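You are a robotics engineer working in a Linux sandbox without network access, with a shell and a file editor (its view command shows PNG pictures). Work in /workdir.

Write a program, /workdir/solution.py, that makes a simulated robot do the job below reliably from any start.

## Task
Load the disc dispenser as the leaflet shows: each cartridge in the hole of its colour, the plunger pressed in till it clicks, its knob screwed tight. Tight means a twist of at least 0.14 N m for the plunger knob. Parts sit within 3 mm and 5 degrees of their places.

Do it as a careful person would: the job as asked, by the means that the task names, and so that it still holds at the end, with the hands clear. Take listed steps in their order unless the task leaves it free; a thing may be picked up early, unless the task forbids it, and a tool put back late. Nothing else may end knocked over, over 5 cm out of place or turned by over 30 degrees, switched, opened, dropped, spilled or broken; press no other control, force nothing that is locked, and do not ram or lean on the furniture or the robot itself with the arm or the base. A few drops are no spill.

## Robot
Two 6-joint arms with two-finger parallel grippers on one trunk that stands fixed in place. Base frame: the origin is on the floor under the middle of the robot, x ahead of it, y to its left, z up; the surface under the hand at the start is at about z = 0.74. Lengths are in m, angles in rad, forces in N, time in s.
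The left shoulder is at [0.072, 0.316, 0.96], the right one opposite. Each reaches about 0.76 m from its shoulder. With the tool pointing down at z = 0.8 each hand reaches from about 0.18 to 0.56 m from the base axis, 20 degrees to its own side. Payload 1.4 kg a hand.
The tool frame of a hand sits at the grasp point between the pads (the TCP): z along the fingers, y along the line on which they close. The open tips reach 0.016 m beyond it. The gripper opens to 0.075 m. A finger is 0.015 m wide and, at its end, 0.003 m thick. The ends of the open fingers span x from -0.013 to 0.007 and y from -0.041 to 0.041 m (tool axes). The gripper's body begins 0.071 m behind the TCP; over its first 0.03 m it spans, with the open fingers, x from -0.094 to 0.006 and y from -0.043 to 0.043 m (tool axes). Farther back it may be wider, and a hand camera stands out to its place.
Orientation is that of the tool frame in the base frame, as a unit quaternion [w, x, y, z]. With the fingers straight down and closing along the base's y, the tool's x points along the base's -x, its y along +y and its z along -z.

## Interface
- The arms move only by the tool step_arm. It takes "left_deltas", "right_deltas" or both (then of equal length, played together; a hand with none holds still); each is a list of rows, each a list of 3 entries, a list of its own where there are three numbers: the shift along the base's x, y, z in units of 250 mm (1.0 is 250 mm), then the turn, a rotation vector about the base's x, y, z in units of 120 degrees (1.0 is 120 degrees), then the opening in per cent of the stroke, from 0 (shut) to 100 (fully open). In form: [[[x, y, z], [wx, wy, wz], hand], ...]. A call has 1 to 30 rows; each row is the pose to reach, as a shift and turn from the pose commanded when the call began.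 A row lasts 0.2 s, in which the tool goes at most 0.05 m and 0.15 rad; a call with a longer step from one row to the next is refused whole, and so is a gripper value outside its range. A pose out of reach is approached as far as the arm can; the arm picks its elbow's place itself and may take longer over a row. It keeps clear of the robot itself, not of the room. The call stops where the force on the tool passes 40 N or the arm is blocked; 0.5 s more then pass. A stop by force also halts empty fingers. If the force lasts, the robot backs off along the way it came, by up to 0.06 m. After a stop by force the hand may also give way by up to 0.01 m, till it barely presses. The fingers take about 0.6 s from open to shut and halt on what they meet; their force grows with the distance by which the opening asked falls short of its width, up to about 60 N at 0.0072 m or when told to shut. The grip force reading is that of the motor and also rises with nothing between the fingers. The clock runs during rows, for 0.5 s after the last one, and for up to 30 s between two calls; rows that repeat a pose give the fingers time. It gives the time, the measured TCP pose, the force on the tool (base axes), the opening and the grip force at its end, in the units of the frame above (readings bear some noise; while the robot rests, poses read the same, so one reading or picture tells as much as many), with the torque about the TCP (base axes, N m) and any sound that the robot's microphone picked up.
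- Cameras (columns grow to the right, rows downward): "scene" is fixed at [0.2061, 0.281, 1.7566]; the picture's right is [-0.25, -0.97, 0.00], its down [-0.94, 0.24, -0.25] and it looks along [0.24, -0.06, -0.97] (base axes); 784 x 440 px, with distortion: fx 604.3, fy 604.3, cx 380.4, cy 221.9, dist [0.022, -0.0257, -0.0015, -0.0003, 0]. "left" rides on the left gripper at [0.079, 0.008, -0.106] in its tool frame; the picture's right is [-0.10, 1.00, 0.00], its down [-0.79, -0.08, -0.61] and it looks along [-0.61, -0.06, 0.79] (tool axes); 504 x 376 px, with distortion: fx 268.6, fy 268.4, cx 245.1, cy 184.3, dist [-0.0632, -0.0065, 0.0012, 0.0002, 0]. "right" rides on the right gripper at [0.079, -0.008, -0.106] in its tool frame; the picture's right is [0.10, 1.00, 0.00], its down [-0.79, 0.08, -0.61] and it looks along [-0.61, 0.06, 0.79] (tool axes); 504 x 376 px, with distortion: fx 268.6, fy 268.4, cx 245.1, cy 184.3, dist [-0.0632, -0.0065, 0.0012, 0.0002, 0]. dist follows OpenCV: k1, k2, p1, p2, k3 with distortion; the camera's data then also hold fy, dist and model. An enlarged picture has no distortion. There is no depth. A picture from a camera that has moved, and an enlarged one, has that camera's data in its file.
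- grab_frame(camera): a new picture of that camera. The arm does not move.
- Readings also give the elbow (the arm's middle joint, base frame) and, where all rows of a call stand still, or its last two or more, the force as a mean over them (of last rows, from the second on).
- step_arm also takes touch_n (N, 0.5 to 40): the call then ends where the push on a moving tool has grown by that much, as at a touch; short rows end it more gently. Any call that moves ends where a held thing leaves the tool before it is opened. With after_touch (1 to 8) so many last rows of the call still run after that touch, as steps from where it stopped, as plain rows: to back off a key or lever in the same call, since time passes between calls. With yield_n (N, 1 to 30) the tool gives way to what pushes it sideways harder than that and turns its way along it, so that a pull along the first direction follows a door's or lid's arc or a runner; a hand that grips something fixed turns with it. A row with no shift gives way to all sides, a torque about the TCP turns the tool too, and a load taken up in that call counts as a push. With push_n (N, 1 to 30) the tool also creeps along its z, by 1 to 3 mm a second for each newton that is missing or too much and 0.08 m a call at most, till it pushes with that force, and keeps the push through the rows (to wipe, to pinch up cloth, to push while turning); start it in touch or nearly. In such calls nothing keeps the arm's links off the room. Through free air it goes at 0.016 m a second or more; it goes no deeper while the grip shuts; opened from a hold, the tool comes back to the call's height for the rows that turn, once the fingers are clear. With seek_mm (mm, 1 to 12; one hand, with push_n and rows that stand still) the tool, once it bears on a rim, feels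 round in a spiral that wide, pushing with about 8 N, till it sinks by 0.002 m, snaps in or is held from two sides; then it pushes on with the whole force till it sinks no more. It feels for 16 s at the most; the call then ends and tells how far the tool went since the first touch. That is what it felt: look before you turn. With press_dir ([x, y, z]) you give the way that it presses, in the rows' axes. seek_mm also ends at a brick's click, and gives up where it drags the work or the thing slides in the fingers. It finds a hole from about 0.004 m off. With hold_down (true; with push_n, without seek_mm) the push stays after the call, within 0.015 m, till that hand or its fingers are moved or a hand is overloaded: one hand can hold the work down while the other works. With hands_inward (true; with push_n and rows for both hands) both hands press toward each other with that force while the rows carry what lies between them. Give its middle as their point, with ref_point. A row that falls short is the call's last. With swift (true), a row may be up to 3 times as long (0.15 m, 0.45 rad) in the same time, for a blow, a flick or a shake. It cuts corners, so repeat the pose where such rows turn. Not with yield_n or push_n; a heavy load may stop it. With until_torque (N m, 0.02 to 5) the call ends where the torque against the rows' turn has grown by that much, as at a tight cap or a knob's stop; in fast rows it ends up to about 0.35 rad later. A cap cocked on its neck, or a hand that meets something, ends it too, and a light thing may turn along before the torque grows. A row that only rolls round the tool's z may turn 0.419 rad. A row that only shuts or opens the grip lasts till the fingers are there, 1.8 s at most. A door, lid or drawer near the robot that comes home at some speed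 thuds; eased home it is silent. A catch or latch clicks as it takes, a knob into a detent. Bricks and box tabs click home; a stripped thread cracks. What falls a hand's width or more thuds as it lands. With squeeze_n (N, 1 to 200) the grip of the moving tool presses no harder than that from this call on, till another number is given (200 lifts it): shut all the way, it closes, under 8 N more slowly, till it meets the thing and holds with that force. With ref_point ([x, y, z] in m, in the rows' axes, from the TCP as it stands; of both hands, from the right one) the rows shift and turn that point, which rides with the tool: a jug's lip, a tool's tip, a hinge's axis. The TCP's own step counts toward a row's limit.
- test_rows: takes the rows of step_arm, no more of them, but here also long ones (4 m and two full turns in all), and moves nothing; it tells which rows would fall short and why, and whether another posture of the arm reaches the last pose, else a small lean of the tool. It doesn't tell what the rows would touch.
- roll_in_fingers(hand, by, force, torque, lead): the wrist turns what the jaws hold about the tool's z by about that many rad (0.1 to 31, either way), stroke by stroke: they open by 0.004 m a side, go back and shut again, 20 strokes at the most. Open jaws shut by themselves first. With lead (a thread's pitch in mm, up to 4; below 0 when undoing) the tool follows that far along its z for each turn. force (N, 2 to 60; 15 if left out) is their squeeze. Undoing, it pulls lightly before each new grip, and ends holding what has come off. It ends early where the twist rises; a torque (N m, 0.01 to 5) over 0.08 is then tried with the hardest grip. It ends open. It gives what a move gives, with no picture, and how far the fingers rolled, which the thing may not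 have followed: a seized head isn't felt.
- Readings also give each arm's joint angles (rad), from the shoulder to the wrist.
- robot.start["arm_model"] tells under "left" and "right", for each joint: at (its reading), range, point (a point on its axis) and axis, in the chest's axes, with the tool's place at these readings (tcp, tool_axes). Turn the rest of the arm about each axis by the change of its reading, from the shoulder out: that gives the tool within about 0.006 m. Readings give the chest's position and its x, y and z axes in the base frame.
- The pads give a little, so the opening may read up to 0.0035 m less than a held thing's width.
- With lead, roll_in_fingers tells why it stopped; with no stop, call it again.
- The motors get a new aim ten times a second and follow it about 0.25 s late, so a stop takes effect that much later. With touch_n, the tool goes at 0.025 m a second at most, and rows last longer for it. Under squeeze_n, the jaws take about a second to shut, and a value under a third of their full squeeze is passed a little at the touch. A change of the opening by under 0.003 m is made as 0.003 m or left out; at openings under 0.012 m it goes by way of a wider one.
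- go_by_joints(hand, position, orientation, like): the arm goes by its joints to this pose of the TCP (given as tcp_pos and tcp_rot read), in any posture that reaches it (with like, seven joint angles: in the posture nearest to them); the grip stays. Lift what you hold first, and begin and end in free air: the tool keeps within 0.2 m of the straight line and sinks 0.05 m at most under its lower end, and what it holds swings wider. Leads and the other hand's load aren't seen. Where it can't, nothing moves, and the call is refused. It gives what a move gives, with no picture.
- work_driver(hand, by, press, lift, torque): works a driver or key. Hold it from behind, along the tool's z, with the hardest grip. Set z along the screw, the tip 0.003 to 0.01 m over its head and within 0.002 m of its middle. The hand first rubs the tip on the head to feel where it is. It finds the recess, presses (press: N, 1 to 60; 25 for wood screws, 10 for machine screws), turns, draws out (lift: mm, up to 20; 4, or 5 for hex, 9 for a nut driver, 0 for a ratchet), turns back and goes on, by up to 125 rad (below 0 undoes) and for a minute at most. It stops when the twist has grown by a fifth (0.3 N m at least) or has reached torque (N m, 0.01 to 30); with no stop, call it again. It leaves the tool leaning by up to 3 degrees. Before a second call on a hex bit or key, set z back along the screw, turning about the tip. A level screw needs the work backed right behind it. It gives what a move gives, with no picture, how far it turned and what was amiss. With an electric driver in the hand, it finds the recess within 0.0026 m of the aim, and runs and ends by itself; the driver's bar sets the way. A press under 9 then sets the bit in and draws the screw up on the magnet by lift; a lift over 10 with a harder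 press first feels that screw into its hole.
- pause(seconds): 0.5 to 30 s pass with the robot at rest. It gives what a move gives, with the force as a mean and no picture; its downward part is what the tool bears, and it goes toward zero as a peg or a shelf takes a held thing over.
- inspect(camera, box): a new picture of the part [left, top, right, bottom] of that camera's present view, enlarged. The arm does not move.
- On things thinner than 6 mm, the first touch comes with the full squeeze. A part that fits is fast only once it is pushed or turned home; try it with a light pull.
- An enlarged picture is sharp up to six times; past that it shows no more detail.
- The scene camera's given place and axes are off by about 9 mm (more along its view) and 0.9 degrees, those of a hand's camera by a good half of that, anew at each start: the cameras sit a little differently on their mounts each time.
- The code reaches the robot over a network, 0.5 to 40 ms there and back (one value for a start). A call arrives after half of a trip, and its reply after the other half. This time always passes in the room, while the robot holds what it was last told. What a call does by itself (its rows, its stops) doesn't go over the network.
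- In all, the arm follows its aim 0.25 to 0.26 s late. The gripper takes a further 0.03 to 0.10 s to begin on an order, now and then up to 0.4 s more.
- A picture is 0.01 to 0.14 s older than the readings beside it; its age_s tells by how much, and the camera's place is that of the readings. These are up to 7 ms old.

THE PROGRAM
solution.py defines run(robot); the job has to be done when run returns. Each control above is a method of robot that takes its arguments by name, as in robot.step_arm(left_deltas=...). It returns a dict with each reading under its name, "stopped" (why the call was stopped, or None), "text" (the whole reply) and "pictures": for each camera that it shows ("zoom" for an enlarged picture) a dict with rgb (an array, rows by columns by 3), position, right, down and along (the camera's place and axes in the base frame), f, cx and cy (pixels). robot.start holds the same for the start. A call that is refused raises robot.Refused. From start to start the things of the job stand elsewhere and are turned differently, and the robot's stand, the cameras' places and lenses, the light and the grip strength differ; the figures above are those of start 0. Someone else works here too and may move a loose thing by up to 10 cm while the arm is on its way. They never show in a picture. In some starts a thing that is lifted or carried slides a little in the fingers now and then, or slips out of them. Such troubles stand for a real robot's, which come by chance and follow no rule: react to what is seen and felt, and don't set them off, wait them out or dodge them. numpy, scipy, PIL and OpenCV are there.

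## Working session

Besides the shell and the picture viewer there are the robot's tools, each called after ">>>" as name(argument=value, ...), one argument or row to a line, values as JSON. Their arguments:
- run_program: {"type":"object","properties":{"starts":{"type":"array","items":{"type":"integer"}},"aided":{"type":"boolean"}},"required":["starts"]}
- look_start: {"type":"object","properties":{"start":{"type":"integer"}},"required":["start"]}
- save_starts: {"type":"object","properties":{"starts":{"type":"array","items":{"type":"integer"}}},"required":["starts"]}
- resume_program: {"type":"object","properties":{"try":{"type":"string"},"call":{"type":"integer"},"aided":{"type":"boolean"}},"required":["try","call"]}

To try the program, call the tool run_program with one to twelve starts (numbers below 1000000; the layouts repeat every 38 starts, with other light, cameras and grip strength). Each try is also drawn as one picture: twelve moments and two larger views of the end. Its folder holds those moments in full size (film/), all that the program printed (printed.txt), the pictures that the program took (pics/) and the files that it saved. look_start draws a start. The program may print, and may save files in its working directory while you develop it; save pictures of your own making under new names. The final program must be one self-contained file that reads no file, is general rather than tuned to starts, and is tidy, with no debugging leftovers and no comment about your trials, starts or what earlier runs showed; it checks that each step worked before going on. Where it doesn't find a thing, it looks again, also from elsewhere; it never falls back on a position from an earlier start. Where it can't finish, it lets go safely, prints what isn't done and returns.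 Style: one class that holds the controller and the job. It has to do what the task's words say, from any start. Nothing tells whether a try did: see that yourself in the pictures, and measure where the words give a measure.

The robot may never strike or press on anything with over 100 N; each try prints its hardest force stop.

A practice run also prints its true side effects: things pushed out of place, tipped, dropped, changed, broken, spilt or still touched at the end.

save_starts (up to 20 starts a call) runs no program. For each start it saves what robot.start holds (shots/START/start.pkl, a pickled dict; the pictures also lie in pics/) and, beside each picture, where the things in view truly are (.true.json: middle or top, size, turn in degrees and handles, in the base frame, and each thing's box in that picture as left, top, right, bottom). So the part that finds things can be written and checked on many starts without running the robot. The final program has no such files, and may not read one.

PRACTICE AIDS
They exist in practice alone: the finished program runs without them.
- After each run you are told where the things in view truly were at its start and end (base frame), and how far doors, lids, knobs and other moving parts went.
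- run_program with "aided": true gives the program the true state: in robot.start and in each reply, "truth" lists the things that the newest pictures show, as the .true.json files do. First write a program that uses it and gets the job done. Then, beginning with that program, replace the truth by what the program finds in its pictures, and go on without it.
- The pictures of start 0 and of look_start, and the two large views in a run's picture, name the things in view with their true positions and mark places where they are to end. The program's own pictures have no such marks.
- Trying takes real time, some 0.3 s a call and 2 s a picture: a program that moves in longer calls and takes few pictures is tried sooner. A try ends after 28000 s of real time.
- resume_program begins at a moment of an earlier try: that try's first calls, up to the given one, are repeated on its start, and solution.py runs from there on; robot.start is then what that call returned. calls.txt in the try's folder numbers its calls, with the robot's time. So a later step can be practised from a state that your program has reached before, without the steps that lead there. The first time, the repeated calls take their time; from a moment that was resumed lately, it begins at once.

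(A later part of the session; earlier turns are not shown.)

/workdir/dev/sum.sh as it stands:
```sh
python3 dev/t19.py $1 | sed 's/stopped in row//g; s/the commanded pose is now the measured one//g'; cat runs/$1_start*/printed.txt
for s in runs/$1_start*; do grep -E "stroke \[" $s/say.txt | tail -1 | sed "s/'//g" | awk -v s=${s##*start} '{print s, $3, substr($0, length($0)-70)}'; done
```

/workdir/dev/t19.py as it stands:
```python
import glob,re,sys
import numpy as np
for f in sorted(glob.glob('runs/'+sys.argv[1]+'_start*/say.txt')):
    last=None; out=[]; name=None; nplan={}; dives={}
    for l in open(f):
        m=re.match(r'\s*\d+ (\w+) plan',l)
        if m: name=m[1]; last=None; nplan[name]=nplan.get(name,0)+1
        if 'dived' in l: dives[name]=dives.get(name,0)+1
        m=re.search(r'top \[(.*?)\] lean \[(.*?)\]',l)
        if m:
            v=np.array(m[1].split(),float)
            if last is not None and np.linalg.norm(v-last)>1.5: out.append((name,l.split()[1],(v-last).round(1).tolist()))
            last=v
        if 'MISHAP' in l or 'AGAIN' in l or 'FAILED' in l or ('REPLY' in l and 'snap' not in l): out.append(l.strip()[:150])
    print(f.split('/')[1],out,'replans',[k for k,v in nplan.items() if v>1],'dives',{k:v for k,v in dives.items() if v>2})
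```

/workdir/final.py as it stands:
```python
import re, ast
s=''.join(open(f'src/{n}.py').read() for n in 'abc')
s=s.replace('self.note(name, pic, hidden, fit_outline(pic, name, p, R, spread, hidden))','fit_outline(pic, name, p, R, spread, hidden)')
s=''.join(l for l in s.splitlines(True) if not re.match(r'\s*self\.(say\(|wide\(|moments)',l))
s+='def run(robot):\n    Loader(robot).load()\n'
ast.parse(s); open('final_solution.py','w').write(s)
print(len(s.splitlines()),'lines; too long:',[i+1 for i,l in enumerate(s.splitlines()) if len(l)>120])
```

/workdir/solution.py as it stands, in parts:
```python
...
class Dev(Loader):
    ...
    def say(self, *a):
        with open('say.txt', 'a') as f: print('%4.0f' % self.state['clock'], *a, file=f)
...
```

>>> run_program(
  starts=[160,161,162,163,164,165,166,167,168,169,170,171],
)

```text
start 160: the program ran to its end; ended at 980 s after 836 calls; force stops 0; side effects: none; picture: runs/035_start160/film.png
truly, at the start (base frame, m): dispenser body middle [0.539, -0.075, 0.782], turned -26.0 degrees; disc cartridge middle [0.51, 0.148, 0.787], turned -120.0 degrees; disc cartridge middle [0.494, 0.21, 0.787], turned -120.0 degrees; disc cartridge middle [0.487, 0.109, 0.787], turned -120.0 degrees; disc cartridge middle [0.448, 0.132, 0.787], turned -120.0 degrees; disc cartridge middle [0.533, 0.187, 0.787], turned -120.0 degrees; disc cartridge middle [0.471, 0.171, 0.787], turned -120.0 degrees; dispenser plunger middle [0.544, -0.235, 0.803], turned -83.0 degrees; plunger knob middle [0.316, -0.124, 0.755], turned -115.0 degrees; cartridge block middle [0.491, 0.16, 0.757], turned -120.0 degrees; plunger block middle [0.544, -0.235, 0.76], turned -83.0 degrees
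truly, at the end (base frame, m): dispenser body middle [0.54, -0.079, 0.782], turned -31.0 degrees; disc cartridge middle [0.573, -0.08, 0.812], turned -138.0 degrees; disc cartridge middle [0.557, -0.051, 0.812], turned -129.0 degrees; disc cartridge middle [0.524, -0.051, 0.812], turned -142.0 degrees; disc cartridge middle [0.507, -0.079, 0.812], turned -133.0 degrees; disc cartridge middle [0.523, -0.108, 0.812], turned -154.0 degrees; disc cartridge middle [0.556, -0.108, 0.812], turned -143.0 degrees; dispenser plunger middle [0.54, -0.079, 0.833], turned -72.0 degrees; plunger knob middle [0.54, -0.079, 0.895], turned -139.0 degrees; cartridge block middle [0.491, 0.16, 0.757], turned -120.0 degrees; plunger block middle [0.544, -0.235, 0.76], turned -83.0 degrees

start 161: the program ran to its end; ended at 903 s after 791 calls; force stops 0; side effects: none; picture: runs/035_start161/film.png
truly, at the start (base frame, m): dispenser body middle [0.406, -0.077, 0.782], turned -81.0 degrees; disc cartridge middle [0.557, 0.291, 0.787], turned -116.0 degrees; disc cartridge middle [0.536, 0.351, 0.787], turned -116.0 degrees; disc cartridge middle [0.538, 0.25, 0.787], turned -116.0 degrees; disc cartridge middle [0.497, 0.269, 0.787], turned -116.0 degrees; disc cartridge middle [0.577, 0.331, 0.787], turned -116.0 degrees; disc cartridge middle [0.517, 0.31, 0.787], turned -116.0 degrees; dispenser plunger middle [0.525, -0.085, 0.803], turned -89.0 degrees; plunger knob middle [0.559, 0.081, 0.755], turned -110.0 degrees; plunger block middle [0.525, -0.085, 0.76], turned -89.0 degrees; cartridge block middle [0.537, 0.3, 0.757], turned -116.0 degrees
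truly, at the end (base frame, m): dispenser body middle [0.402, -0.073, 0.782], turned -88.0 degrees; disc cartridge middle [0.42, -0.101, 0.812], turned -146.0 degrees; disc cartridge middle [0.435, -0.072, 0.812], turned -164.0 degrees; disc cartridge middle [0.418, -0.044, 0.812], turned -162.0 degrees; disc cartridge middle [0.385, -0.045, 0.812], turned -146.0 degrees; disc cartridge middle [0.37, -0.074, 0.812], turned -176.0 degrees; disc cartridge middle [0.387, -0.102, 0.812], turned 174.0 degrees; dispenser plunger middle [0.402, -0.073, 0.833], turned -88.0 degrees; plunger knob middle [0.402, -0.073, 0.895], turned -140.0 degrees; cartridge block middle [0.537, 0.3, 0.757], turned -116.0 degrees

start 162: the program ran to its end; ended at 876 s after 805 calls; force stops 0; side effects: none; picture: runs/035_start162/film.png
truly, at the start (base frame, m): dispenser body middle [0.377, -0.081, 0.782], turned 82.0 degrees; disc cartridge middle [0.566, 0.096, 0.787], turned -122.0 degrees; disc cartridge middle [0.552, 0.158, 0.787], turned -122.0 degrees; disc cartridge middle [0.542, 0.058, 0.787], turned -122.0 degrees; disc cartridge middle [0.504, 0.082, 0.787], turned -122.0 degrees; disc cartridge middle [0.59, 0.134, 0.787], turned -122.0 degrees; disc cartridge middle [0.528, 0.12, 0.787], turned -122.0 degrees; dispenser plunger middle [0.542, -0.232, 0.803], turned -78.0 degrees; plunger knob middle [0.433, -0.291, 0.755], turned 137.0 degrees; cartridge block middle [0.547, 0.108, 0.757], turned -122.0 degrees; plunger block middle [0.542, -0.232, 0.76], turned -78.0 degrees
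truly, at the end (base frame, m): dispenser body middle [0.376, -0.08, 0.782], turned 81.0 degrees; disc cartridge middle [0.365, -0.049, 0.812], turned -158.0 degrees; disc cartridge middle [0.344, -0.075, 0.812], turned -160.0 degrees; disc cartridge middle [0.355, -0.106, 0.812], turned -159.0 degrees; disc cartridge middle [0.388, -0.111, 0.812], turned -152.0 degrees; disc cartridge middle [0.409, -0.086, 0.812], turned 168.0 degrees; disc cartridge middle [0.397, -0.054, 0.812], turned -149.0 degrees; dispenser plunger middle [0.376, -0.08, 0.833], turned -53.0 degrees; plunger knob middle [0.376, -0.08, 0.895], turned 170.0 degrees; cartridge block middle [0.547, 0.108, 0.757], turned -122.0 degrees; plunger block middle [0.542, -0.232, 0.76], turned -78.0 degrees

start 163: the program ran to its end; ended at 944 s after 848 calls; force stops 0; side effects: none; picture: runs/035_start163/film.png
truly, at the start (base frame, m): dispenser body middle [0.439, 0.047, 0.782], turned 74.0 degrees; disc cartridge middle [0.516, 0.225, 0.787], turned -65.0 degrees; disc cartridge middle [0.456, 0.246, 0.787], turned -65.0 degrees; disc cartridge middle [0.535, 0.184, 0.787], turned -65.0 degrees; disc cartridge middle [0.494, 0.165, 0.787], turned -65.0 degrees; disc cartridge middle [0.497, 0.266, 0.787], turned -65.0 degrees; disc cartridge middle [0.475, 0.206, 0.787], turned -65.0 degrees; dispenser plunger middle [0.596, 0.022, 0.803], turned -103.0 degrees; plunger knob middle [0.592, -0.122, 0.755], turned 174.0 degrees; cartridge block middle [0.495, 0.215, 0.757], turned -65.0 degrees; plunger block middle [0.596, 0.022, 0.76], turned -103.0 degrees
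truly, at the end (base frame, m): dispenser body middle [0.439, 0.047, 0.782], turned 74.0 degrees; disc cartridge middle [0.431, 0.08, 0.812], turned -98.0 degrees; disc cartridge middle [0.407, 0.057, 0.812], turned -104.0 degrees; disc cartridge middle [0.415, 0.025, 0.812], turned -91.0 degrees; disc cartridge middle [0.446, 0.016, 0.812], turned -85.0 degrees; disc cartridge middle [0.47, 0.038, 0.812], turned -94.0 degrees; disc cartridge middle [0.462, 0.07, 0.812], turned -83.0 degrees; dispenser plunger middle [0.439, 0.047, 0.833], turned -90.0 degrees; plunger knob middle [0.439, 0.047, 0.895], turned -163.0 degrees; cartridge block middle [0.495, 0.215, 0.757], turned -65.0 degrees

start 164: the program ran to its end; ended at 952 s after 853 calls; force stops 0; side effects: none; picture: runs/035_start164/film.png
truly, at the start (base frame, m): dispenser body middle [0.511, -0.01, 0.782], turned 164.0 degrees; disc cartridge middle [0.474, 0.168, 0.787], turned -117.0 degrees; disc cartridge middle [0.453, 0.228, 0.787], turned -117.0 degrees; disc cartridge middle [0.453, 0.128, 0.787], turned -117.0 degrees; disc cartridge middle [0.413, 0.148, 0.787], turned -117.0 degrees; disc cartridge middle [0.494, 0.208, 0.787], turned -117.0 degrees; disc cartridge middle [0.433, 0.188, 0.787], turned -117.0 degrees; dispenser plunger middle [0.58, -0.182, 0.803], turned -72.0 degrees; plunger knob middle [0.637, 0.086, 0.755], turned -65.0 degrees; cartridge block middle [0.453, 0.178, 0.757], turned -117.0 degrees; plunger block middle [0.58, -0.182, 0.76], turned -72.0 degrees
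truly, at the end (base frame, m): dispenser body middle [0.511, -0.01, 0.782], turned 164.0 degrees; disc cartridge middle [0.479, -0.018, 0.812], turned -118.0 degrees; disc cartridge middle [0.501, -0.041, 0.812], turned -135.0 degrees; disc cartridge middle [0.534, -0.034, 0.812], turned -109.0 degrees; disc cartridge middle [0.544, -0.002, 0.812], turned -115.0 degrees; disc cartridge middle [0.521, 0.022, 0.812], turned -127.0 degrees; disc cartridge middle [0.488, 0.014, 0.812], turned -134.0 degrees; dispenser plunger middle [0.511, -0.01, 0.833], turned -53.0 degrees; plunger knob middle [0.511, -0.01, 0.895], turned -99.0 degrees; cartridge block middle [0.453, 0.178, 0.757], turned -117.0 degrees

start 165: the program ran to its end; ended at 899 s after 807 calls; force stops 0; side effects: none; picture: runs/035_start165/film.png
truly, at the start (base frame, m): dispenser body middle [0.419, -0.104, 0.782], turned 179.0 degrees; disc cartridge middle [0.438, 0.129, 0.787], turned -52.0 degrees; disc cartridge middle [0.375, 0.136, 0.787], turned -52.0 degrees; disc cartridge middle [0.466, 0.093, 0.787], turned -52.0 degrees; disc cartridge middle [0.431, 0.065, 0.787], turned -52.0 degrees; disc cartridge middle [0.41, 0.164, 0.787], turned -52.0 degrees; disc cartridge middle [0.403, 0.101, 0.787], turned -52.0 degrees; dispenser plunger middle [0.572, -0.28, 0.803], turned -111.0 degrees; plunger knob middle [0.567, -0.046, 0.755], turned 177.0 degrees; cartridge block middle [0.42, 0.115, 0.757], turned -52.0 degrees; plunger block middle [0.572, -0.28, 0.76], turned -111.0 degrees
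truly, at the end (base frame, m): dispenser body middle [0.416, -0.1, 0.782], turned 174.0 degrees; disc cartridge middle [0.386, -0.114, 0.812], turned -86.0 degrees; disc cartridge middle [0.413, -0.133, 0.812], turned -86.0 degrees; disc cartridge middle [0.443, -0.12, 0.812], turned -87.0 degrees; disc cartridge middle [0.447, -0.087, 0.812], turned -80.0 degrees; disc cartridge middle [0.42, -0.067, 0.812], turned -92.0 degrees; disc cartridge middle [0.39, -0.081, 0.812], turned -77.0 degrees; dispenser plunger middle [0.416, -0.1, 0.833], turned -91.0 degrees; plunger knob middle [0.416, -0.1, 0.895], turned 133.0 degrees; cartridge block middle [0.42, 0.115, 0.757], turned -52.0 degrees; plunger block middle [0.572, -0.28, 0.76], turned -111.0 degrees

start 166: the program ran to its end; ended at 897 s after 811 calls; force stops 0; side effects: none; picture: runs/035_start166/film.png
truly, at the start (base frame, m): dispenser body middle [0.49, -0.118, 0.782], turned -93.0 degrees; disc cartridge middle [0.464, 0.051, 0.787], turned -96.0 degrees; disc cartridge middle [0.424, 0.1, 0.787], turned -96.0 degrees; disc cartridge middle [0.459, 0.006, 0.787], turned -96.0 degrees; disc cartridge middle [0.414, 0.011, 0.787], turned -96.0 degrees; disc cartridge middle [0.468, 0.095, 0.787], turned -96.0 degrees; disc cartridge middle [0.419, 0.056, 0.787], turned -96.0 degrees; dispenser plunger middle [0.494, -0.251, 0.803], turned -75.0 degrees; plunger knob middle [0.579, 0.016, 0.755], turned -124.0 degrees; plunger block middle [0.494, -0.251, 0.76], turned -75.0 degrees; cartridge block middle [0.441, 0.053, 0.757], turned -96.0 degrees
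truly, at the end (base frame, m): dispenser body middle [0.485, -0.111, 0.782], turned -102.0 degrees; disc cartridge middle [0.495, -0.142, 0.812], turned -133.0 degrees; disc cartridge middle [0.517, -0.118, 0.812], turned -141.0 degrees; disc cartridge middle [0.507, -0.086, 0.812], turned -118.0 degrees; disc cartridge middle [0.475, -0.079, 0.812], turned -117.0 degrees; disc cartridge middle [0.453, -0.104, 0.812], turned -127.0 degrees; disc cartridge middle [0.463, -0.136, 0.812], turned -134.0 degrees; dispenser plunger middle [0.485, -0.111, 0.833], turned -67.0 degrees; plunger knob middle [0.485, -0.111, 0.895], turned -109.0 degrees; plunger block middle [0.494, -0.251, 0.76], turned -75.0 degrees; cartridge block middle [0.441, 0.053, 0.757], turned -96.0 degrees

start 167: the program ran to its end; ended at 932 s after 832 calls; force stops 0; side effects: none; picture: runs/035_start167/film.png
truly, at the start (base frame, m): dispenser body middle [0.542, 0.1, 0.782], turned 90.0 degrees; disc cartridge middle [0.533, 0.285, 0.787], turned -68.0 degrees; disc cartridge middle [0.475, 0.309, 0.787], turned -68.0 degrees; disc cartridge middle [0.55, 0.243, 0.787], turned -68.0 degrees; disc cartridge middle [0.509, 0.226, 0.787], turned -68.0 degrees; disc cartridge middle [0.516, 0.326, 0.787], turned -68.0 degrees; disc cartridge middle [0.492, 0.268, 0.787], turned -68.0 degrees; dispenser plunger middle [0.364, -0.056, 0.803], turned -89.0 degrees; plunger knob middle [0.434, -0.211, 0.755], turned -138.0 degrees; plunger block middle [0.364, -0.056, 0.76], turned -89.0 degrees; cartridge block middle [0.512, 0.276, 0.757], turned -68.0 degrees
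truly, at the end (base frame, m): dispenser body middle [0.542, 0.1, 0.782], turned 89.0 degrees; disc cartridge middle [0.526, 0.129, 0.812], turned -88.0 degrees; disc cartridge middle [0.509, 0.101, 0.812], turned -94.0 degrees; disc cartridge middle [0.525, 0.072, 0.812], turned -88.0 degrees; disc cartridge middle [0.558, 0.071, 0.812], turned -93.0 degrees; disc cartridge middle [0.575, 0.1, 0.812], turned -94.0 degrees; disc cartridge middle [0.559, 0.129, 0.812], turned -83.0 degrees; dispenser plunger middle [0.542, 0.1, 0.833], turned -61.0 degrees; plunger knob middle [0.542, 0.1, 0.895], turned -126.0 degrees; cartridge block middle [0.512, 0.276, 0.757], turned -68.0 degrees; rotor bucket middle [0.315, -0.84, 0.773], turned -90.0 degrees

start 168: the program ran to its end; ended at 911 s after 820 calls; force stops 0; side effects: none; picture: runs/035_start168/film.png
truly, at the start (base frame, m): dispenser body middle [0.554, 0.155, 0.782], turned -171.0 degrees; disc cartridge middle [0.549, 0.336, 0.787], turned -59.0 degrees; disc cartridge middle [0.487, 0.352, 0.787], turned -59.0 degrees; disc cartridge middle [0.572, 0.298, 0.787], turned -59.0 degrees; disc cartridge middle [0.534, 0.275, 0.787], turned -59.0 degrees; disc cartridge middle [0.526, 0.375, 0.787], turned -59.0 degrees; disc cartridge middle [0.51, 0.313, 0.787], turned -59.0 degrees; dispenser plunger middle [0.425, 0.079, 0.803], turned -67.0 degrees; plunger knob middle [0.478, -0.151, 0.755], turned -106.0 degrees; plunger block middle [0.425, 0.079, 0.76], turned -67.0 degrees; cartridge block middle [0.53, 0.325, 0.757], turned -59.0 degrees
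truly, at the end (base frame, m): dispenser body middle [0.554, 0.155, 0.782], turned -172.0 degrees; disc cartridge middle [0.528, 0.135, 0.812], turned -84.0 degrees; disc cartridge middle [0.558, 0.123, 0.812], turned -96.0 degrees; disc cartridge middle [0.584, 0.143, 0.812], turned -75.0 degrees; disc cartridge middle [0.579, 0.176, 0.812], turned -101.0 degrees; disc cartridge middle [0.549, 0.188, 0.812], turned -73.0 degrees; disc cartridge middle [0.522, 0.168, 0.812], turned -68.0 degrees; dispenser plunger middle [0.554, 0.155, 0.833], turned -53.0 degrees; plunger knob middle [0.554, 0.155, 0.895], turned -76.0 degrees; cartridge block middle [0.53, 0.325, 0.757], turned -59.0 degrees; rotor bucket middle [0.315, -0.79, 0.773], turned -90.0 degrees; rotor bucket middle [0.395, -0.79, 0.773], turned -90.0 degrees

start 169: the program ran to its end; ended at 890 s after 781 calls; force stops 0; side effects: none; picture: runs/035_start169/film.png
truly, at the start (base frame, m): dispenser body middle [0.485, -0.061, 0.782], turned -30.0 degrees; disc cartridge middle [0.479, 0.159, 0.787], turned -59.0 degrees; disc cartridge middle [0.418, 0.174, 0.787], turned -59.0 degrees; disc cartridge middle [0.503, 0.12, 0.787], turned -59.0 degrees; disc cartridge middle [0.465, 0.097, 0.787], turned -59.0 degrees; disc cartridge middle [0.456, 0.197, 0.787], turned -59.0 degrees; disc cartridge middle [0.441, 0.135, 0.787], turned -59.0 degrees; dispenser plunger middle [0.606, -0.199, 0.803], turned -51.0 degrees; plunger knob middle [0.582, -0.31, 0.755], turned 159.0 degrees; plunger block middle [0.606, -0.199, 0.76], turned -51.0 degrees; cartridge block middle [0.46, 0.147, 0.757], turned -59.0 degrees
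truly, at the end (base frame, m): dispenser body middle [0.486, -0.066, 0.782], turned -36.0 degrees; disc cartridge middle [0.519, -0.069, 0.812], turned -85.0 degrees; disc cartridge middle [0.505, -0.039, 0.812], turned -73.0 degrees; disc cartridge middle [0.472, -0.036, 0.812], turned -83.0 degrees; disc cartridge middle [0.454, -0.062, 0.812], turned -72.0 degrees; disc cartridge middle [0.467, -0.092, 0.812], turned -94.0 degrees; disc cartridge middle [0.5, -0.096, 0.812], turned -83.0 degrees; dispenser plunger middle [0.486, -0.066, 0.833], turned -40.0 degrees; plunger knob middle [0.486, -0.066, 0.895], turned -176.0 degrees; cartridge block middle [0.46, 0.147, 0.757], turned -59.0 degrees

start 170: the program ran to its end; ended at 980 s after 838 calls; force stops 0; side effects: none; picture: runs/035_start170/film.png
truly, at the start (base frame, m): dispenser body middle [0.548, 0.102, 0.782], turned 33.0 degrees; disc cartridge middle [0.519, 0.333, 0.787], turned -95.0 degrees; disc cartridge middle [0.478, 0.382, 0.787], turned -95.0 degrees; disc cartridge middle [0.515, 0.288, 0.787], turned -95.0 degrees; disc cartridge middle [0.47, 0.292, 0.787], turned -95.0 degrees; disc cartridge middle [0.523, 0.378, 0.787], turned -95.0 degrees; disc cartridge middle [0.474, 0.337, 0.787], turned -95.0 degrees; dispenser plunger middle [0.567, -0.036, 0.803], turned -70.0 degrees; plunger knob middle [0.685, -0.104, 0.755], turned 84.0 degrees; cartridge block middle [0.496, 0.335, 0.757], turned -95.0 degrees
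truly, at the end (base frame, m): dispenser body middle [0.548, 0.102, 0.782], turned 32.0 degrees; disc cartridge middle [0.563, 0.131, 0.812], turned -130.0 degrees; disc cartridge middle [0.53, 0.13, 0.812], turned -128.0 degrees; disc cartridge middle [0.515, 0.101, 0.812], turned -118.0 degrees; disc cartridge middle [0.532, 0.073, 0.812], turned -122.0 degrees; disc cartridge middle [0.566, 0.074, 0.812], turned -121.0 degrees; disc cartridge middle [0.581, 0.104, 0.812], turned -123.0 degrees; dispenser plunger middle [0.548, 0.102, 0.833], turned -60.0 degrees; plunger knob middle [0.548, 0.102, 0.895], turned 105.0 degrees; cartridge block middle [0.496, 0.335, 0.757], turned -95.0 degrees; rotor bucket middle [0.365, -0.79, 0.773], turned -90.0 degrees; rotor bucket middle [0.445, -0.79, 0.773], turned -90.0 degrees

start 171: the program ran to its end; ended at 955 s after 871 calls; force stops 0; side effects: none; picture: runs/035_start171/film.png
truly, at the start (base frame, m): dispenser body middle [0.49, 0.001, 0.782], turned 9.0 degrees; disc cartridge middle [0.563, 0.243, 0.787], turned -76.0 degrees; disc cartridge middle [0.508, 0.276, 0.787], turned -76.0 degrees; disc cartridge middle [0.573, 0.199, 0.787], turned -76.0 degrees; disc cartridge middle [0.53, 0.188, 0.787], turned -76.0 degrees; disc cartridge middle [0.552, 0.287, 0.787], turned -76.0 degrees; disc cartridge middle [0.519, 0.232, 0.787], turned -76.0 degrees; dispenser plunger middle [0.358, -0.037, 0.803], turned -123.0 degrees; plunger knob middle [0.483, -0.333, 0.755], turned -154.0 degrees
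truly, at the end (base frame, m): dispenser body middle [0.49, 0.001, 0.782], turned 9.0 degrees; disc cartridge middle [0.516, 0.022, 0.812], turned -112.0 degrees; disc cartridge middle [0.485, 0.034, 0.812], turned -117.0 degrees; disc cartridge middle [0.459, 0.014, 0.812], turned -102.0 degrees; disc cartridge middle [0.465, -0.019, 0.812], turned -112.0 degrees; disc cartridge middle [0.495, -0.032, 0.812], turned -113.0 degrees; disc cartridge middle [0.521, -0.01, 0.812], turned -134.0 degrees; dispenser plunger middle [0.49, 0.001, 0.833], turned -110.0 degrees; plunger knob middle [0.49, 0.001, 0.895], turned -115.0 degrees; cartridge block middle [0.541, 0.237, 0.757], turned -76.0 degrees
```

```bash
cd /workdir && sh dev/sum.sh 035 | cut -c1-260
```

```text
035_start160 [] replans [] dives {}
035_start161 [] replans [] dives {}
035_start162 [] replans [] dives {}
035_start163 ["377     REPLY 353 {'stopped': ' 5 (left hand): the arm was blocked; '}", "382     REPLY 355 {'stopped': ' 8 (left hand): the arm was blocked; '}"] replans ['plunger'] dives {}
035_start164 [] replans [] dives {}
035_start165 [] replans [] dives {}
035_start166 [] replans [] dives {}
035_start167 [] replans [] dives {}
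035_start168 [] replans [] dives {}
035_start169 [] replans [] dives {}
035_start170 ["380     REPLY 365 {'stopped': ' 5 (left hand): the arm was blocked; '}", "385     REPLY 367 {'stopped': ' 8 (left hand): the arm was blocked; '}"] replans [] dives {'purple': 3}
035_start171 [] replans [] dives {}
160 [9, .4, 0.27, (0.25,), 2.4, 0.3, (0.31,), 2.4, 0.52, (0.48,), 4.7] call 830
161 [9, .3, 0.3, (0.28,), 0.3, 0.45, (0.36,), 0.5, 0.46, (0.43,), 0.6] call 785
162 [9, 2, 0.31, (0.24,), 0.2, 0.27, (0.29,), 0.3, 0.48, (0.47,), 0.3] call 799
163 [13, .3, 0.25, (0.26,), 0.2, 0.29, (0.31,), 0.1, 0.52, (0.5,), 0.3] call 842
164 [9,  0.35, (0.31,), -0.1, 0.32, (0.29,), -0.1, 0.51, (0.48,), 0.1] call 847
165 [15,  888   stroke [15, 0.46, (0.44,), 0.0] call 801
166 [15,  886   stroke [15, 0.32, (0.3,), 0.1, 0.48, (0.47,), 0.2] call 805
167 [9, .4, 0.33, (0.3,), 0.2, 0.35, (0.33,), 0.4, 0.43, (0.43,), 0.4] call 826
168 [9, .2, 0.25, (0.26,), 0.3, 0.3, (0.25,), 0.3, 0.49, (0.45,), 0.8] call 813
169 [15, .2, 0.32, (0.26,), 0.2, 0.37, (0.36,), 0.7, 0.43, (0.4,), 0.9] call 775
170 [9, 4, 0.29, (0.28,), 0.4, 0.27, (0.28,), 0.4, 0.67, (0.63,), 0.9] call 832
171 [9,  0.3, 0.3, (0.3,), 0.3, 0.32, (0.3,), 0.2, 0.61, (0.56,), 0.5] call 865
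```

```bash
cd /workdir && python3 final.py && cp final_solution.py solution.py && grep -c "say(\|pickle\|open(" solution.py; tail -3 solution.py; md5sum solution.py
```

```text
1335 lines; too long: []
0

def run(robot):
    Loader(robot).load()
c41cfbf41046ff732188af611448103a  solution.py
```

>>> run_program(
  starts=[172,173,174,175,176,177,178,179,180,182,183,257],
)

```text
start 172: the program ran to its end; ended at 906 s after 830 calls; force stops 0; side effects: none; picture: runs/036_start172/film.png
truly, at the start (base frame, m): dispenser body middle [0.565, -0.348, 0.782], turned 88.0 degrees; disc cartridge middle [0.421, 0.016, 0.787], turned -108.0 degrees; disc cartridge middle [0.392, 0.073, 0.787], turned -108.0 degrees; disc cartridge middle [0.407, -0.026, 0.787], turned -108.0 degrees; disc cartridge middle [0.364, -0.013, 0.787], turned -108.0 degrees; disc cartridge middle [0.435, 0.059, 0.787], turned -108.0 degrees; disc cartridge middle [0.378, 0.03, 0.787], turned -108.0 degrees; dispenser plunger middle [0.393, -0.145, 0.803], turned -128.0 degrees; plunger knob middle [0.528, -0.222, 0.755], turned 2.0 degrees; plunger block middle [0.393, -0.145, 0.76], turned -128.0 degrees; cartridge block middle [0.4, 0.023, 0.757], turned -108.0 degrees
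truly, at the end (base frame, m): dispenser body middle [0.565, -0.348, 0.782], turned 87.0 degrees; disc cartridge middle [0.55, -0.318, 0.812], turned -133.0 degrees; disc cartridge middle [0.532, -0.346, 0.812], turned -154.0 degrees; disc cartridge middle [0.547, -0.376, 0.812], turned -155.0 degrees; disc cartridge middle [0.58, -0.377, 0.812], turned 179.0 degrees; disc cartridge middle [0.598, -0.35, 0.812], turned -139.0 degrees; disc cartridge middle [0.583, -0.32, 0.812], turned -138.0 degrees; dispenser plunger middle [0.565, -0.348, 0.833], turned -162.0 degrees; plunger knob middle [0.565, -0.348, 0.895], turned -15.0 degrees; plunger block middle [0.393, -0.145, 0.76], turned -128.0 degrees; cartridge block middle [0.4, 0.023, 0.757], turned -108.0 degrees

start 173: the program ran to its end; ended at 882 s after 790 calls; force stops 0; side effects: none; picture: runs/036_start173/film.png
truly, at the start (base frame, m): dispenser body middle [0.384, 0.031, 0.782], turned -9.0 degrees; disc cartridge middle [0.524, 0.242, 0.787], turned -70.0 degrees; disc cartridge middle [0.466, 0.268, 0.787], turned -70.0 degrees; disc cartridge middle [0.539, 0.199, 0.787], turned -70.0 degrees; disc cartridge middle [0.497, 0.184, 0.787], turned -70.0 degrees; disc cartridge middle [0.508, 0.284, 0.787], turned -70.0 degrees; disc cartridge middle [0.482, 0.226, 0.787], turned -70.0 degrees; plunger knob middle [0.348, -0.275, 0.755], turned -89.0 degrees; plunger block middle [0.413, -0.146, 0.76], turned -94.0 degrees; cartridge block middle [0.503, 0.234, 0.757], turned -70.0 degrees
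truly, at the end (base frame, m): dispenser body middle [0.384, 0.031, 0.782], turned -9.0 degrees; disc cartridge middle [0.415, 0.044, 0.812], turned -119.0 degrees; disc cartridge middle [0.389, 0.064, 0.812], turned -81.0 degrees; disc cartridge middle [0.358, 0.052, 0.812], turned -98.0 degrees; disc cartridge middle [0.353, 0.02, 0.812], turned -120.0 degrees; disc cartridge middle [0.378, -0.001, 0.812], turned -121.0 degrees; disc cartridge middle [0.409, 0.011, 0.812], turned -120.0 degrees; dispenser plunger middle [0.384, 0.031, 0.833], turned -72.0 degrees; plunger knob middle [0.384, 0.031, 0.895], turned -49.0 degrees; cartridge block middle [0.503, 0.234, 0.757], turned -70.0 degrees; plunger block middle [0.413, -0.146, 0.76], turned -94.0 degrees

start 174: the program ran to its end; ended at 874 s after 810 calls; force stops 0; side effects: none; picture: runs/036_start174/film.png
truly, at the start (base frame, m): dispenser body middle [0.422, -0.075, 0.782], turned -45.0 degrees; disc cartridge middle [0.551, 0.143, 0.787], turned -57.0 degrees; disc cartridge middle [0.489, 0.157, 0.787], turned -57.0 degrees; disc cartridge middle [0.576, 0.105, 0.787], turned -57.0 degrees; disc cartridge middle [0.538, 0.081, 0.787], turned -57.0 degrees; disc cartridge middle [0.527, 0.181, 0.787], turned -57.0 degrees; disc cartridge middle [0.513, 0.119, 0.787], turned -57.0 degrees; dispenser plunger middle [0.555, -0.263, 0.803], turned -109.0 degrees; plunger knob middle [0.588, -0.137, 0.755], turned -102.0 degrees; cartridge block middle [0.532, 0.131, 0.757], turned -57.0 degrees; plunger block middle [0.555, -0.263, 0.76], turned -109.0 degrees
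truly, at the end (base frame, m): dispenser body middle [0.42, -0.075, 0.782], turned -47.0 degrees; disc cartridge middle [0.452, -0.084, 0.812], turned -78.0 degrees; disc cartridge middle [0.444, -0.052, 0.812], turned -84.0 degrees; disc cartridge middle [0.413, -0.042, 0.812], turned -84.0 degrees; disc cartridge middle [0.389, -0.065, 0.812], turned -85.0 degrees; disc cartridge middle [0.396, -0.097, 0.812], turned -96.0 degrees; disc cartridge middle [0.427, -0.107, 0.812], turned -86.0 degrees; dispenser plunger middle [0.42, -0.075, 0.833], turned -85.0 degrees; plunger knob middle [0.42, -0.075, 0.895], turned -89.0 degrees; cartridge block middle [0.532, 0.131, 0.757], turned -57.0 degrees; plunger block middle [0.555, -0.263, 0.76], turned -109.0 degrees

start 175: the program ran to its end; ended at 879 s after 791 calls; force stops 0; side effects: none; picture: runs/036_start175/film.png
truly, at the start (base frame, m): dispenser body middle [0.427, -0.118, 0.782], turned 23.0 degrees; disc cartridge middle [0.489, 0.083, 0.787], turned -103.0 degrees; disc cartridge middle [0.455, 0.137, 0.787], turned -103.0 degrees; disc cartridge middle [0.478, 0.039, 0.787], turned -103.0 degrees; disc cartridge middle [0.434, 0.049, 0.787], turned -103.0 degrees; disc cartridge middle [0.499, 0.126, 0.787], turned -103.0 degrees; disc cartridge middle [0.445, 0.093, 0.787], turned -103.0 degrees; dispenser plunger middle [0.438, -0.27, 0.803], turned -61.0 degrees; plunger knob middle [0.547, -0.059, 0.755], turned -97.0 degrees; plunger block middle [0.438, -0.27, 0.76], turned -61.0 degrees; cartridge block middle [0.467, 0.088, 0.757], turned -103.0 degrees
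truly, at the end (base frame, m): dispenser body middle [0.427, -0.117, 0.782], turned 23.0 degrees; disc cartridge middle [0.447, -0.091, 0.812], turned -113.0 degrees; disc cartridge middle [0.414, -0.087, 0.812], turned -129.0 degrees; disc cartridge middle [0.394, -0.113, 0.812], turned -116.0 degrees; disc cartridge middle [0.407, -0.144, 0.812], turned -124.0 degrees; disc cartridge middle [0.44, -0.148, 0.812], turned -133.0 degrees; disc cartridge middle [0.46, -0.122, 0.812], turned -125.0 degrees; dispenser plunger middle [0.427, -0.117, 0.833], turned -40.0 degrees; plunger knob middle [0.427, -0.117, 0.895], turned -148.0 degrees; plunger block middle [0.438, -0.27, 0.76], turned -61.0 degrees; cartridge block middle [0.467, 0.088, 0.757], turned -103.0 degrees

start 176: the program ran to its end; ended at 936 s after 804 calls; force stops 0; side effects: none; picture: runs/036_start176/film.png
truly, at the start (base frame, m): dispenser body middle [0.505, 0.041, 0.782], turned 98.0 degrees; disc cartridge middle [0.475, 0.227, 0.787], turned -79.0 degrees; disc cartridge middle [0.422, 0.263, 0.787], turned -79.0 degrees; disc cartridge middle [0.483, 0.183, 0.787], turned -79.0 degrees; disc cartridge middle [0.439, 0.175, 0.787], turned -79.0 degrees; disc cartridge middle [0.467, 0.271, 0.787], turned -79.0 degrees; disc cartridge middle [0.431, 0.219, 0.787], turned -79.0 degrees; dispenser plunger middle [0.587, -0.118, 0.803], turned -117.0 degrees; plunger knob middle [0.608, -0.263, 0.755], turned -19.0 degrees; plunger block middle [0.587, -0.118, 0.76], turned -117.0 degrees; cartridge block middle [0.453, 0.223, 0.757], turned -79.0 degrees
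truly, at the end (base frame, m): dispenser body middle [0.504, 0.04, 0.782], turned 95.0 degrees; disc cartridge middle [0.485, 0.067, 0.812], turned -102.0 degrees; disc cartridge middle [0.472, 0.037, 0.812], turned -109.0 degrees; disc cartridge middle [0.49, 0.01, 0.812], turned -100.0 degrees; disc cartridge middle [0.523, 0.013, 0.812], turned -95.0 degrees; disc cartridge middle [0.537, 0.043, 0.812], turned -106.0 degrees; disc cartridge middle [0.518, 0.07, 0.812], turned -96.0 degrees; dispenser plunger middle [0.504, 0.04, 0.833], turned -102.0 degrees; plunger knob middle [0.504, 0.04, 0.895], turned 12.0 degrees; cartridge block middle [0.453, 0.223, 0.757], turned -79.0 degrees

start 177: the program ran to its end; ended at 900 s after 789 calls; force stops 0; side effects: none; picture: runs/036_start177/film.png
truly, at the start (base frame, m): dispenser body middle [0.533, 0.098, 0.782], turned -101.0 degrees; disc cartridge middle [0.394, 0.128, 0.787], turned -76.0 degrees; disc cartridge middle [0.34, 0.16, 0.787], turned -76.0 degrees; disc cartridge middle [0.405, 0.084, 0.787], turned -76.0 degrees; disc cartridge middle [0.362, 0.073, 0.787], turned -76.0 degrees; disc cartridge middle [0.384, 0.171, 0.787], turned -76.0 degrees; disc cartridge middle [0.351, 0.117, 0.787], turned -76.0 degrees; dispenser plunger middle [0.573, -0.114, 0.803], turned -85.0 degrees; plunger knob middle [0.492, -0.055, 0.755], turned -125.0 degrees; cartridge block middle [0.373, 0.122, 0.757], turned -76.0 degrees; plunger block middle [0.573, -0.114, 0.76], turned -85.0 degrees
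truly, at the end (base frame, m): dispenser body middle [0.533, 0.098, 0.782], turned -101.0 degrees; disc cartridge middle [0.544, 0.067, 0.812], turned -76.0 degrees; disc cartridge middle [0.566, 0.092, 0.812], turned -81.0 degrees; disc cartridge middle [0.555, 0.123, 0.812], turned -63.0 degrees; disc cartridge middle [0.523, 0.13, 0.812], turned -70.0 degrees; disc cartridge middle [0.501, 0.105, 0.812], turned -88.0 degrees; disc cartridge middle [0.511, 0.074, 0.812], turned -70.0 degrees; dispenser plunger middle [0.533, 0.098, 0.833], turned -65.0 degrees; plunger knob middle [0.533, 0.098, 0.895], turned -108.0 degrees; cartridge block middle [0.373, 0.122, 0.757], turned -76.0 degrees; rotor bucket middle [0.315, -0.84, 0.773], turned -90.0 degrees

start 178: the program ran to its end; ended at 942 s after 835 calls; force stops 0; side effects: none; picture: runs/036_start178/film.png
truly, at the start (base frame, m): dispenser body middle [0.537, -0.065, 0.782], turned -61.0 degrees; disc cartridge middle [0.535, 0.133, 0.787], turned -82.0 degrees; disc cartridge middle [0.484, 0.172, 0.787], turned -82.0 degrees; disc cartridge middle [0.541, 0.089, 0.787], turned -82.0 degrees; disc cartridge middle [0.496, 0.083, 0.787], turned -82.0 degrees; disc cartridge middle [0.528, 0.178, 0.787], turned -82.0 degrees; disc cartridge middle [0.49, 0.127, 0.787], turned -82.0 degrees; dispenser plunger middle [0.583, -0.229, 0.803], turned -77.0 degrees; plunger knob middle [0.358, -0.127, 0.755], turned 157.0 degrees; cartridge block middle [0.512, 0.13, 0.757], turned -82.0 degrees; plunger block middle [0.583, -0.229, 0.76], turned -77.0 degrees
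truly, at the end (base frame, m): dispenser body middle [0.537, -0.065, 0.782], turned -61.0 degrees; disc cartridge middle [0.566, -0.082, 0.812], turned -92.0 degrees; disc cartridge middle [0.567, -0.049, 0.812], turned -65.0 degrees; disc cartridge middle [0.538, -0.032, 0.812], turned -93.0 degrees; disc cartridge middle [0.509, -0.048, 0.812], turned -104.0 degrees; disc cartridge middle [0.508, -0.081, 0.812], turned -108.0 degrees; disc cartridge middle [0.537, -0.098, 0.812], turned -104.0 degrees; dispenser plunger middle [0.537, -0.065, 0.833], turned -60.0 degrees; plunger knob middle [0.537, -0.065, 0.895], turned 152.0 degrees; cartridge block middle [0.512, 0.13, 0.757], turned -82.0 degrees

start 179: the program ran to its end; ended at 928 s after 795 calls; force stops 0; side effects: none; picture: runs/036_start179/film.png
truly, at the start (base frame, m): dispenser body middle [0.523, -0.02, 0.782], turned -169.0 degrees; disc cartridge middle [0.401, 0.133, 0.787], turned -79.0 degrees; disc cartridge middle [0.348, 0.168, 0.787], turned -79.0 degrees; disc cartridge middle [0.41, 0.089, 0.787], turned -79.0 degrees; disc cartridge middle [0.365, 0.08, 0.787], turned -79.0 degrees; disc cartridge middle [0.393, 0.177, 0.787], turned -79.0 degrees; disc cartridge middle [0.357, 0.124, 0.787], turned -79.0 degrees; dispenser plunger middle [0.502, -0.205, 0.803], turned -124.0 degrees; plunger knob middle [0.595, -0.314, 0.755], turned 129.0 degrees; plunger block middle [0.502, -0.205, 0.76], turned -124.0 degrees; cartridge block middle [0.379, 0.129, 0.757], turned -79.0 degrees
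truly, at the end (base frame, m): dispenser body middle [0.523, -0.02, 0.782], turned -170.0 degrees; disc cartridge middle [0.497, -0.041, 0.812], turned -112.0 degrees; disc cartridge middle [0.528, -0.052, 0.812], turned -112.0 degrees; disc cartridge middle [0.554, -0.031, 0.812], turned -100.0 degrees; disc cartridge middle [0.548, 0.002, 0.812], turned -86.0 degrees; disc cartridge middle [0.517, 0.013, 0.812], turned -103.0 degrees; disc cartridge middle [0.491, -0.008, 0.812], turned -111.0 degrees; dispenser plunger middle [0.523, -0.02, 0.833], turned -107.0 degrees; plunger knob middle [0.523, -0.02, 0.895], turned 160.0 degrees; cartridge block middle [0.379, 0.129, 0.757], turned -79.0 degrees; plunger block middle [0.502, -0.205, 0.76], turned -124.0 degrees

start 180: the program ran to its end; ended at 886 s after 800 calls; force stops 0; side effects: none; picture: runs/036_start180/film.png
truly, at the start (base frame, m): dispenser body middle [0.408, -0.127, 0.782], turned 25.0 degrees; disc cartridge middle [0.57, 0.105, 0.787], turned -77.0 degrees; disc cartridge middle [0.516, 0.138, 0.787], turned -77.0 degrees; disc cartridge middle [0.581, 0.061, 0.787], turned -77.0 degrees; disc cartridge middle [0.537, 0.051, 0.787], turned -77.0 degrees; disc cartridge middle [0.56, 0.149, 0.787], turned -77.0 degrees; disc cartridge middle [0.526, 0.094, 0.787], turned -77.0 degrees; dispenser plunger middle [0.564, -0.314, 0.803], turned -125.0 degrees; plunger knob middle [0.598, -0.149, 0.755], turned 27.0 degrees; cartridge block middle [0.548, 0.1, 0.757], turned -77.0 degrees; plunger block middle [0.564, -0.314, 0.76], turned -125.0 degrees
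truly, at the end (base frame, m): dispenser body middle [0.408, -0.127, 0.782], turned 25.0 degrees; disc cartridge middle [0.427, -0.1, 0.812], turned -95.0 degrees; disc cartridge middle [0.394, -0.097, 0.812], turned -109.0 degrees; disc cartridge middle [0.375, -0.123, 0.812], turned -116.0 degrees; disc cartridge middle [0.389, -0.154, 0.812], turned -95.0 degrees; disc cartridge middle [0.422, -0.157, 0.812], turned -102.0 degrees; disc cartridge middle [0.441, -0.13, 0.812], turned -93.0 degrees; dispenser plunger middle [0.408, -0.127, 0.833], turned -99.0 degrees; plunger knob middle [0.408, -0.127, 0.895], turned 27.0 degrees; plunger block middle [0.563, -0.314, 0.76], turned -125.0 degrees; cartridge block middle [0.548, 0.1, 0.757], turned -77.0 degrees

start 182: the program ran to its end; ended at 1063 s after 911 calls; force stops 0; side effects: none; picture: runs/036_start182/film.png
truly, at the start (base frame, m): dispenser body middle [0.574, 0.092, 0.782], turned -96.0 degrees; disc cartridge middle [0.487, 0.272, 0.787], turned -63.0 degrees; disc cartridge middle [0.427, 0.292, 0.787], turned -63.0 degrees; disc cartridge middle [0.507, 0.232, 0.787], turned -63.0 degrees; disc cartridge middle [0.467, 0.212, 0.787], turned -63.0 degrees; disc cartridge middle [0.467, 0.312, 0.787], turned -63.0 degrees; disc cartridge middle [0.447, 0.252, 0.787], turned -63.0 degrees; dispenser plunger middle [0.434, 0.017, 0.803], turned -111.0 degrees; plunger knob middle [0.605, -0.277, 0.755], turned -75.0 degrees; plunger block middle [0.434, 0.017, 0.76], turned -111.0 degrees; cartridge block middle [0.467, 0.262, 0.757], turned -63.0 degrees
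truly, at the end (base frame, m): dispenser body middle [0.574, 0.092, 0.782], turned -97.0 degrees; disc cartridge middle [0.587, 0.062, 0.812], turned -85.0 degrees; disc cartridge middle [0.607, 0.088, 0.812], turned -54.0 degrees; disc cartridge middle [0.594, 0.118, 0.812], turned -84.0 degrees; disc cartridge middle [0.561, 0.122, 0.812], turned -82.0 degrees; disc cartridge middle [0.541, 0.096, 0.812], turned -99.0 degrees; disc cartridge middle [0.554, 0.065, 0.812], turned -83.0 degrees; dispenser plunger middle [0.574, 0.092, 0.833], turned -97.0 degrees; plunger knob middle [0.574, 0.092, 0.895], turned -9.0 degrees; cartridge block middle [0.467, 0.262, 0.757], turned -63.0 degrees

start 183: the program ran to its end; ended at 913 s after 786 calls; force stops 0; side effects: none; picture: runs/036_start183/film.png
truly, at the start (base frame, m): dispenser body middle [0.423, -0.019, 0.782], turned -66.0 degrees; disc cartridge middle [0.566, 0.233, 0.787], turned -127.0 degrees; disc cartridge middle [0.557, 0.296, 0.787], turned -127.0 degrees; disc cartridge middle [0.539, 0.197, 0.787], turned -127.0 degrees; disc cartridge middle [0.503, 0.224, 0.787], turned -127.0 degrees; disc cartridge middle [0.593, 0.269, 0.787], turned -127.0 degrees; disc cartridge middle [0.53, 0.26, 0.787], turned -127.0 degrees; dispenser plunger middle [0.641, -0.121, 0.803], turned -73.0 degrees; plunger knob middle [0.627, 0.101, 0.755], turned -116.0 degrees; cartridge block middle [0.548, 0.247, 0.757], turned -127.0 degrees
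truly, at the end (base frame, m): dispenser body middle [0.42, -0.016, 0.782], turned -75.0 degrees; disc cartridge middle [0.443, -0.039, 0.812], turned 171.0 degrees; disc cartridge middle [0.452, -0.007, 0.812], turned 167.0 degrees; disc cartridge middle [0.429, 0.016, 0.812], turned -163.0 degrees; disc cartridge middle [0.397, 0.008, 0.812], turned 171.0 degrees; disc cartridge middle [0.388, -0.024, 0.812], turned -174.0 degrees; disc cartridge middle [0.411, -0.047, 0.812], turned -178.0 degrees; dispenser plunger middle [0.42, -0.016, 0.833], turned -62.0 degrees; plunger knob middle [0.42, -0.016, 0.895], turned -148.0 degrees; cartridge block middle [0.548, 0.247, 0.757], turned -127.0 degrees

start 257: the program ran to its end; ended at 1056 s after 898 calls; force stops 0; side effects: none; picture: runs/036_start257/film.png
truly, at the start (base frame, m): dispenser body middle [0.577, -0.018, 0.782], turned 16.0 degrees; disc cartridge middle [0.586, 0.24, 0.787], turned -105.0 degrees; disc cartridge middle [0.554, 0.295, 0.787], turned -105.0 degrees; disc cartridge middle [0.574, 0.197, 0.787], turned -105.0 degrees; disc cartridge middle [0.53, 0.208, 0.787], turned -105.0 degrees; disc cartridge middle [0.597, 0.284, 0.787], turned -105.0 degrees; disc cartridge middle [0.542, 0.252, 0.787], turned -105.0 degrees; dispenser plunger middle [0.456, -0.128, 0.803], turned -86.0 degrees; plunger knob middle [0.45, -0.281, 0.755], turned -56.0 degrees; plunger block middle [0.456, -0.128, 0.76], turned -86.0 degrees
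truly, at the end (base frame, m): dispenser body middle [0.575, -0.018, 0.782], turned 11.0 degrees; disc cartridge middle [0.6, 0.003, 0.812], turned -142.0 degrees; disc cartridge middle [0.569, 0.014, 0.812], turned -140.0 degrees; disc cartridge middle [0.544, -0.008, 0.812], turned -141.0 degrees; disc cartridge middle [0.551, -0.04, 0.812], turned -155.0 degrees; disc cartridge middle [0.582, -0.051, 0.812], turned -132.0 degrees; disc cartridge middle [0.607, -0.029, 0.812], turned -96.0 degrees; dispenser plunger middle [0.575, -0.018, 0.833], turned -84.0 degrees; plunger knob middle [0.575, -0.018, 0.895], turned -35.0 degrees; cartridge block middle [0.564, 0.246, 0.757], turned -105.0 degrees
```

```bash
cd /workdir && ls runs/036_start257 && cat runs/036_start*/printed.txt | wc -c && tail -22 runs/036_start257/calls.txt | cut -c1-220; grep -il "snap" runs/036_start*/*.txt | wc -l; grep -il "crack\|thud" runs/036_start*/*.txt | wc -l; ls runs/036_start257/pics | tail -6
```

```text
calls.txt
film
film.png
pics
printed.txt
solution.py
0
877 1023.2 s pause
878 1023.2 s inspect
879 1025.3 s step_arm
880 1026.6 s step_arm
881 1031.1 s step_arm
882 1033.4 s step_arm
883 1033.4 s inspect
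884 1035.2 s step_arm
885 1035.3 s inspect
886 1037.2 s step_arm
887 1039.2 s step_arm
888 1040.7 s step_arm
889 1041.7 s pause
890 1042.7 s pause
891 1043.7 s pause
892 1043.8 s inspect
893 1045.8 s step_arm
894 1047.5 s step_arm
895 1050.2 s step_arm
896 1050.2 s inspect
897 1050.3 s inspect
898 1056.3 s step_arm
0
0
949_zoom.json
949_zoom.png
953_zoom.json
953_zoom.png
954_zoom.json
954_zoom.png
```

```bash
cd /workdir && python3 - <<'E'
import glob,cv2,numpy as np,os
tiles=[]
for d in sorted(glob.glob('runs/036_start*')):
    fs=sorted(glob.glob(d+'/pics/*_zoom.png'),key=lambda f:int(os.path.basename(f).split('_')[0]))
    im=cv2.imread(fs[-2])[::-1,::-1]; im=cv2.resize((255*(im/255.)**.8).astype(np.uint8),(378,282))
    cv2.putText(im,d[-3:],(5,18),0,.6,(0,0,255),2); tiles.append(im)
cv2.imwrite('v/final_ends.png',np.vstack([np.hstack(tiles[i:i+4]) for i in range(0,12,4)]))
E
for r in 033 034 035; do for s in runs/${r}_start*; do grep -h "pressed" $s/say.txt | tail -1; done; done | awk '{$1="";print}' | sort | uniq -c; grep -il "crack\|thud" runs/03[2-5]_start*/texts.txt | wc -l
```

```text
      1  pressed 15 snap
     16  pressed 18 snap
     10  pressed 21 snap
      1  pressed 24 snap
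0
```

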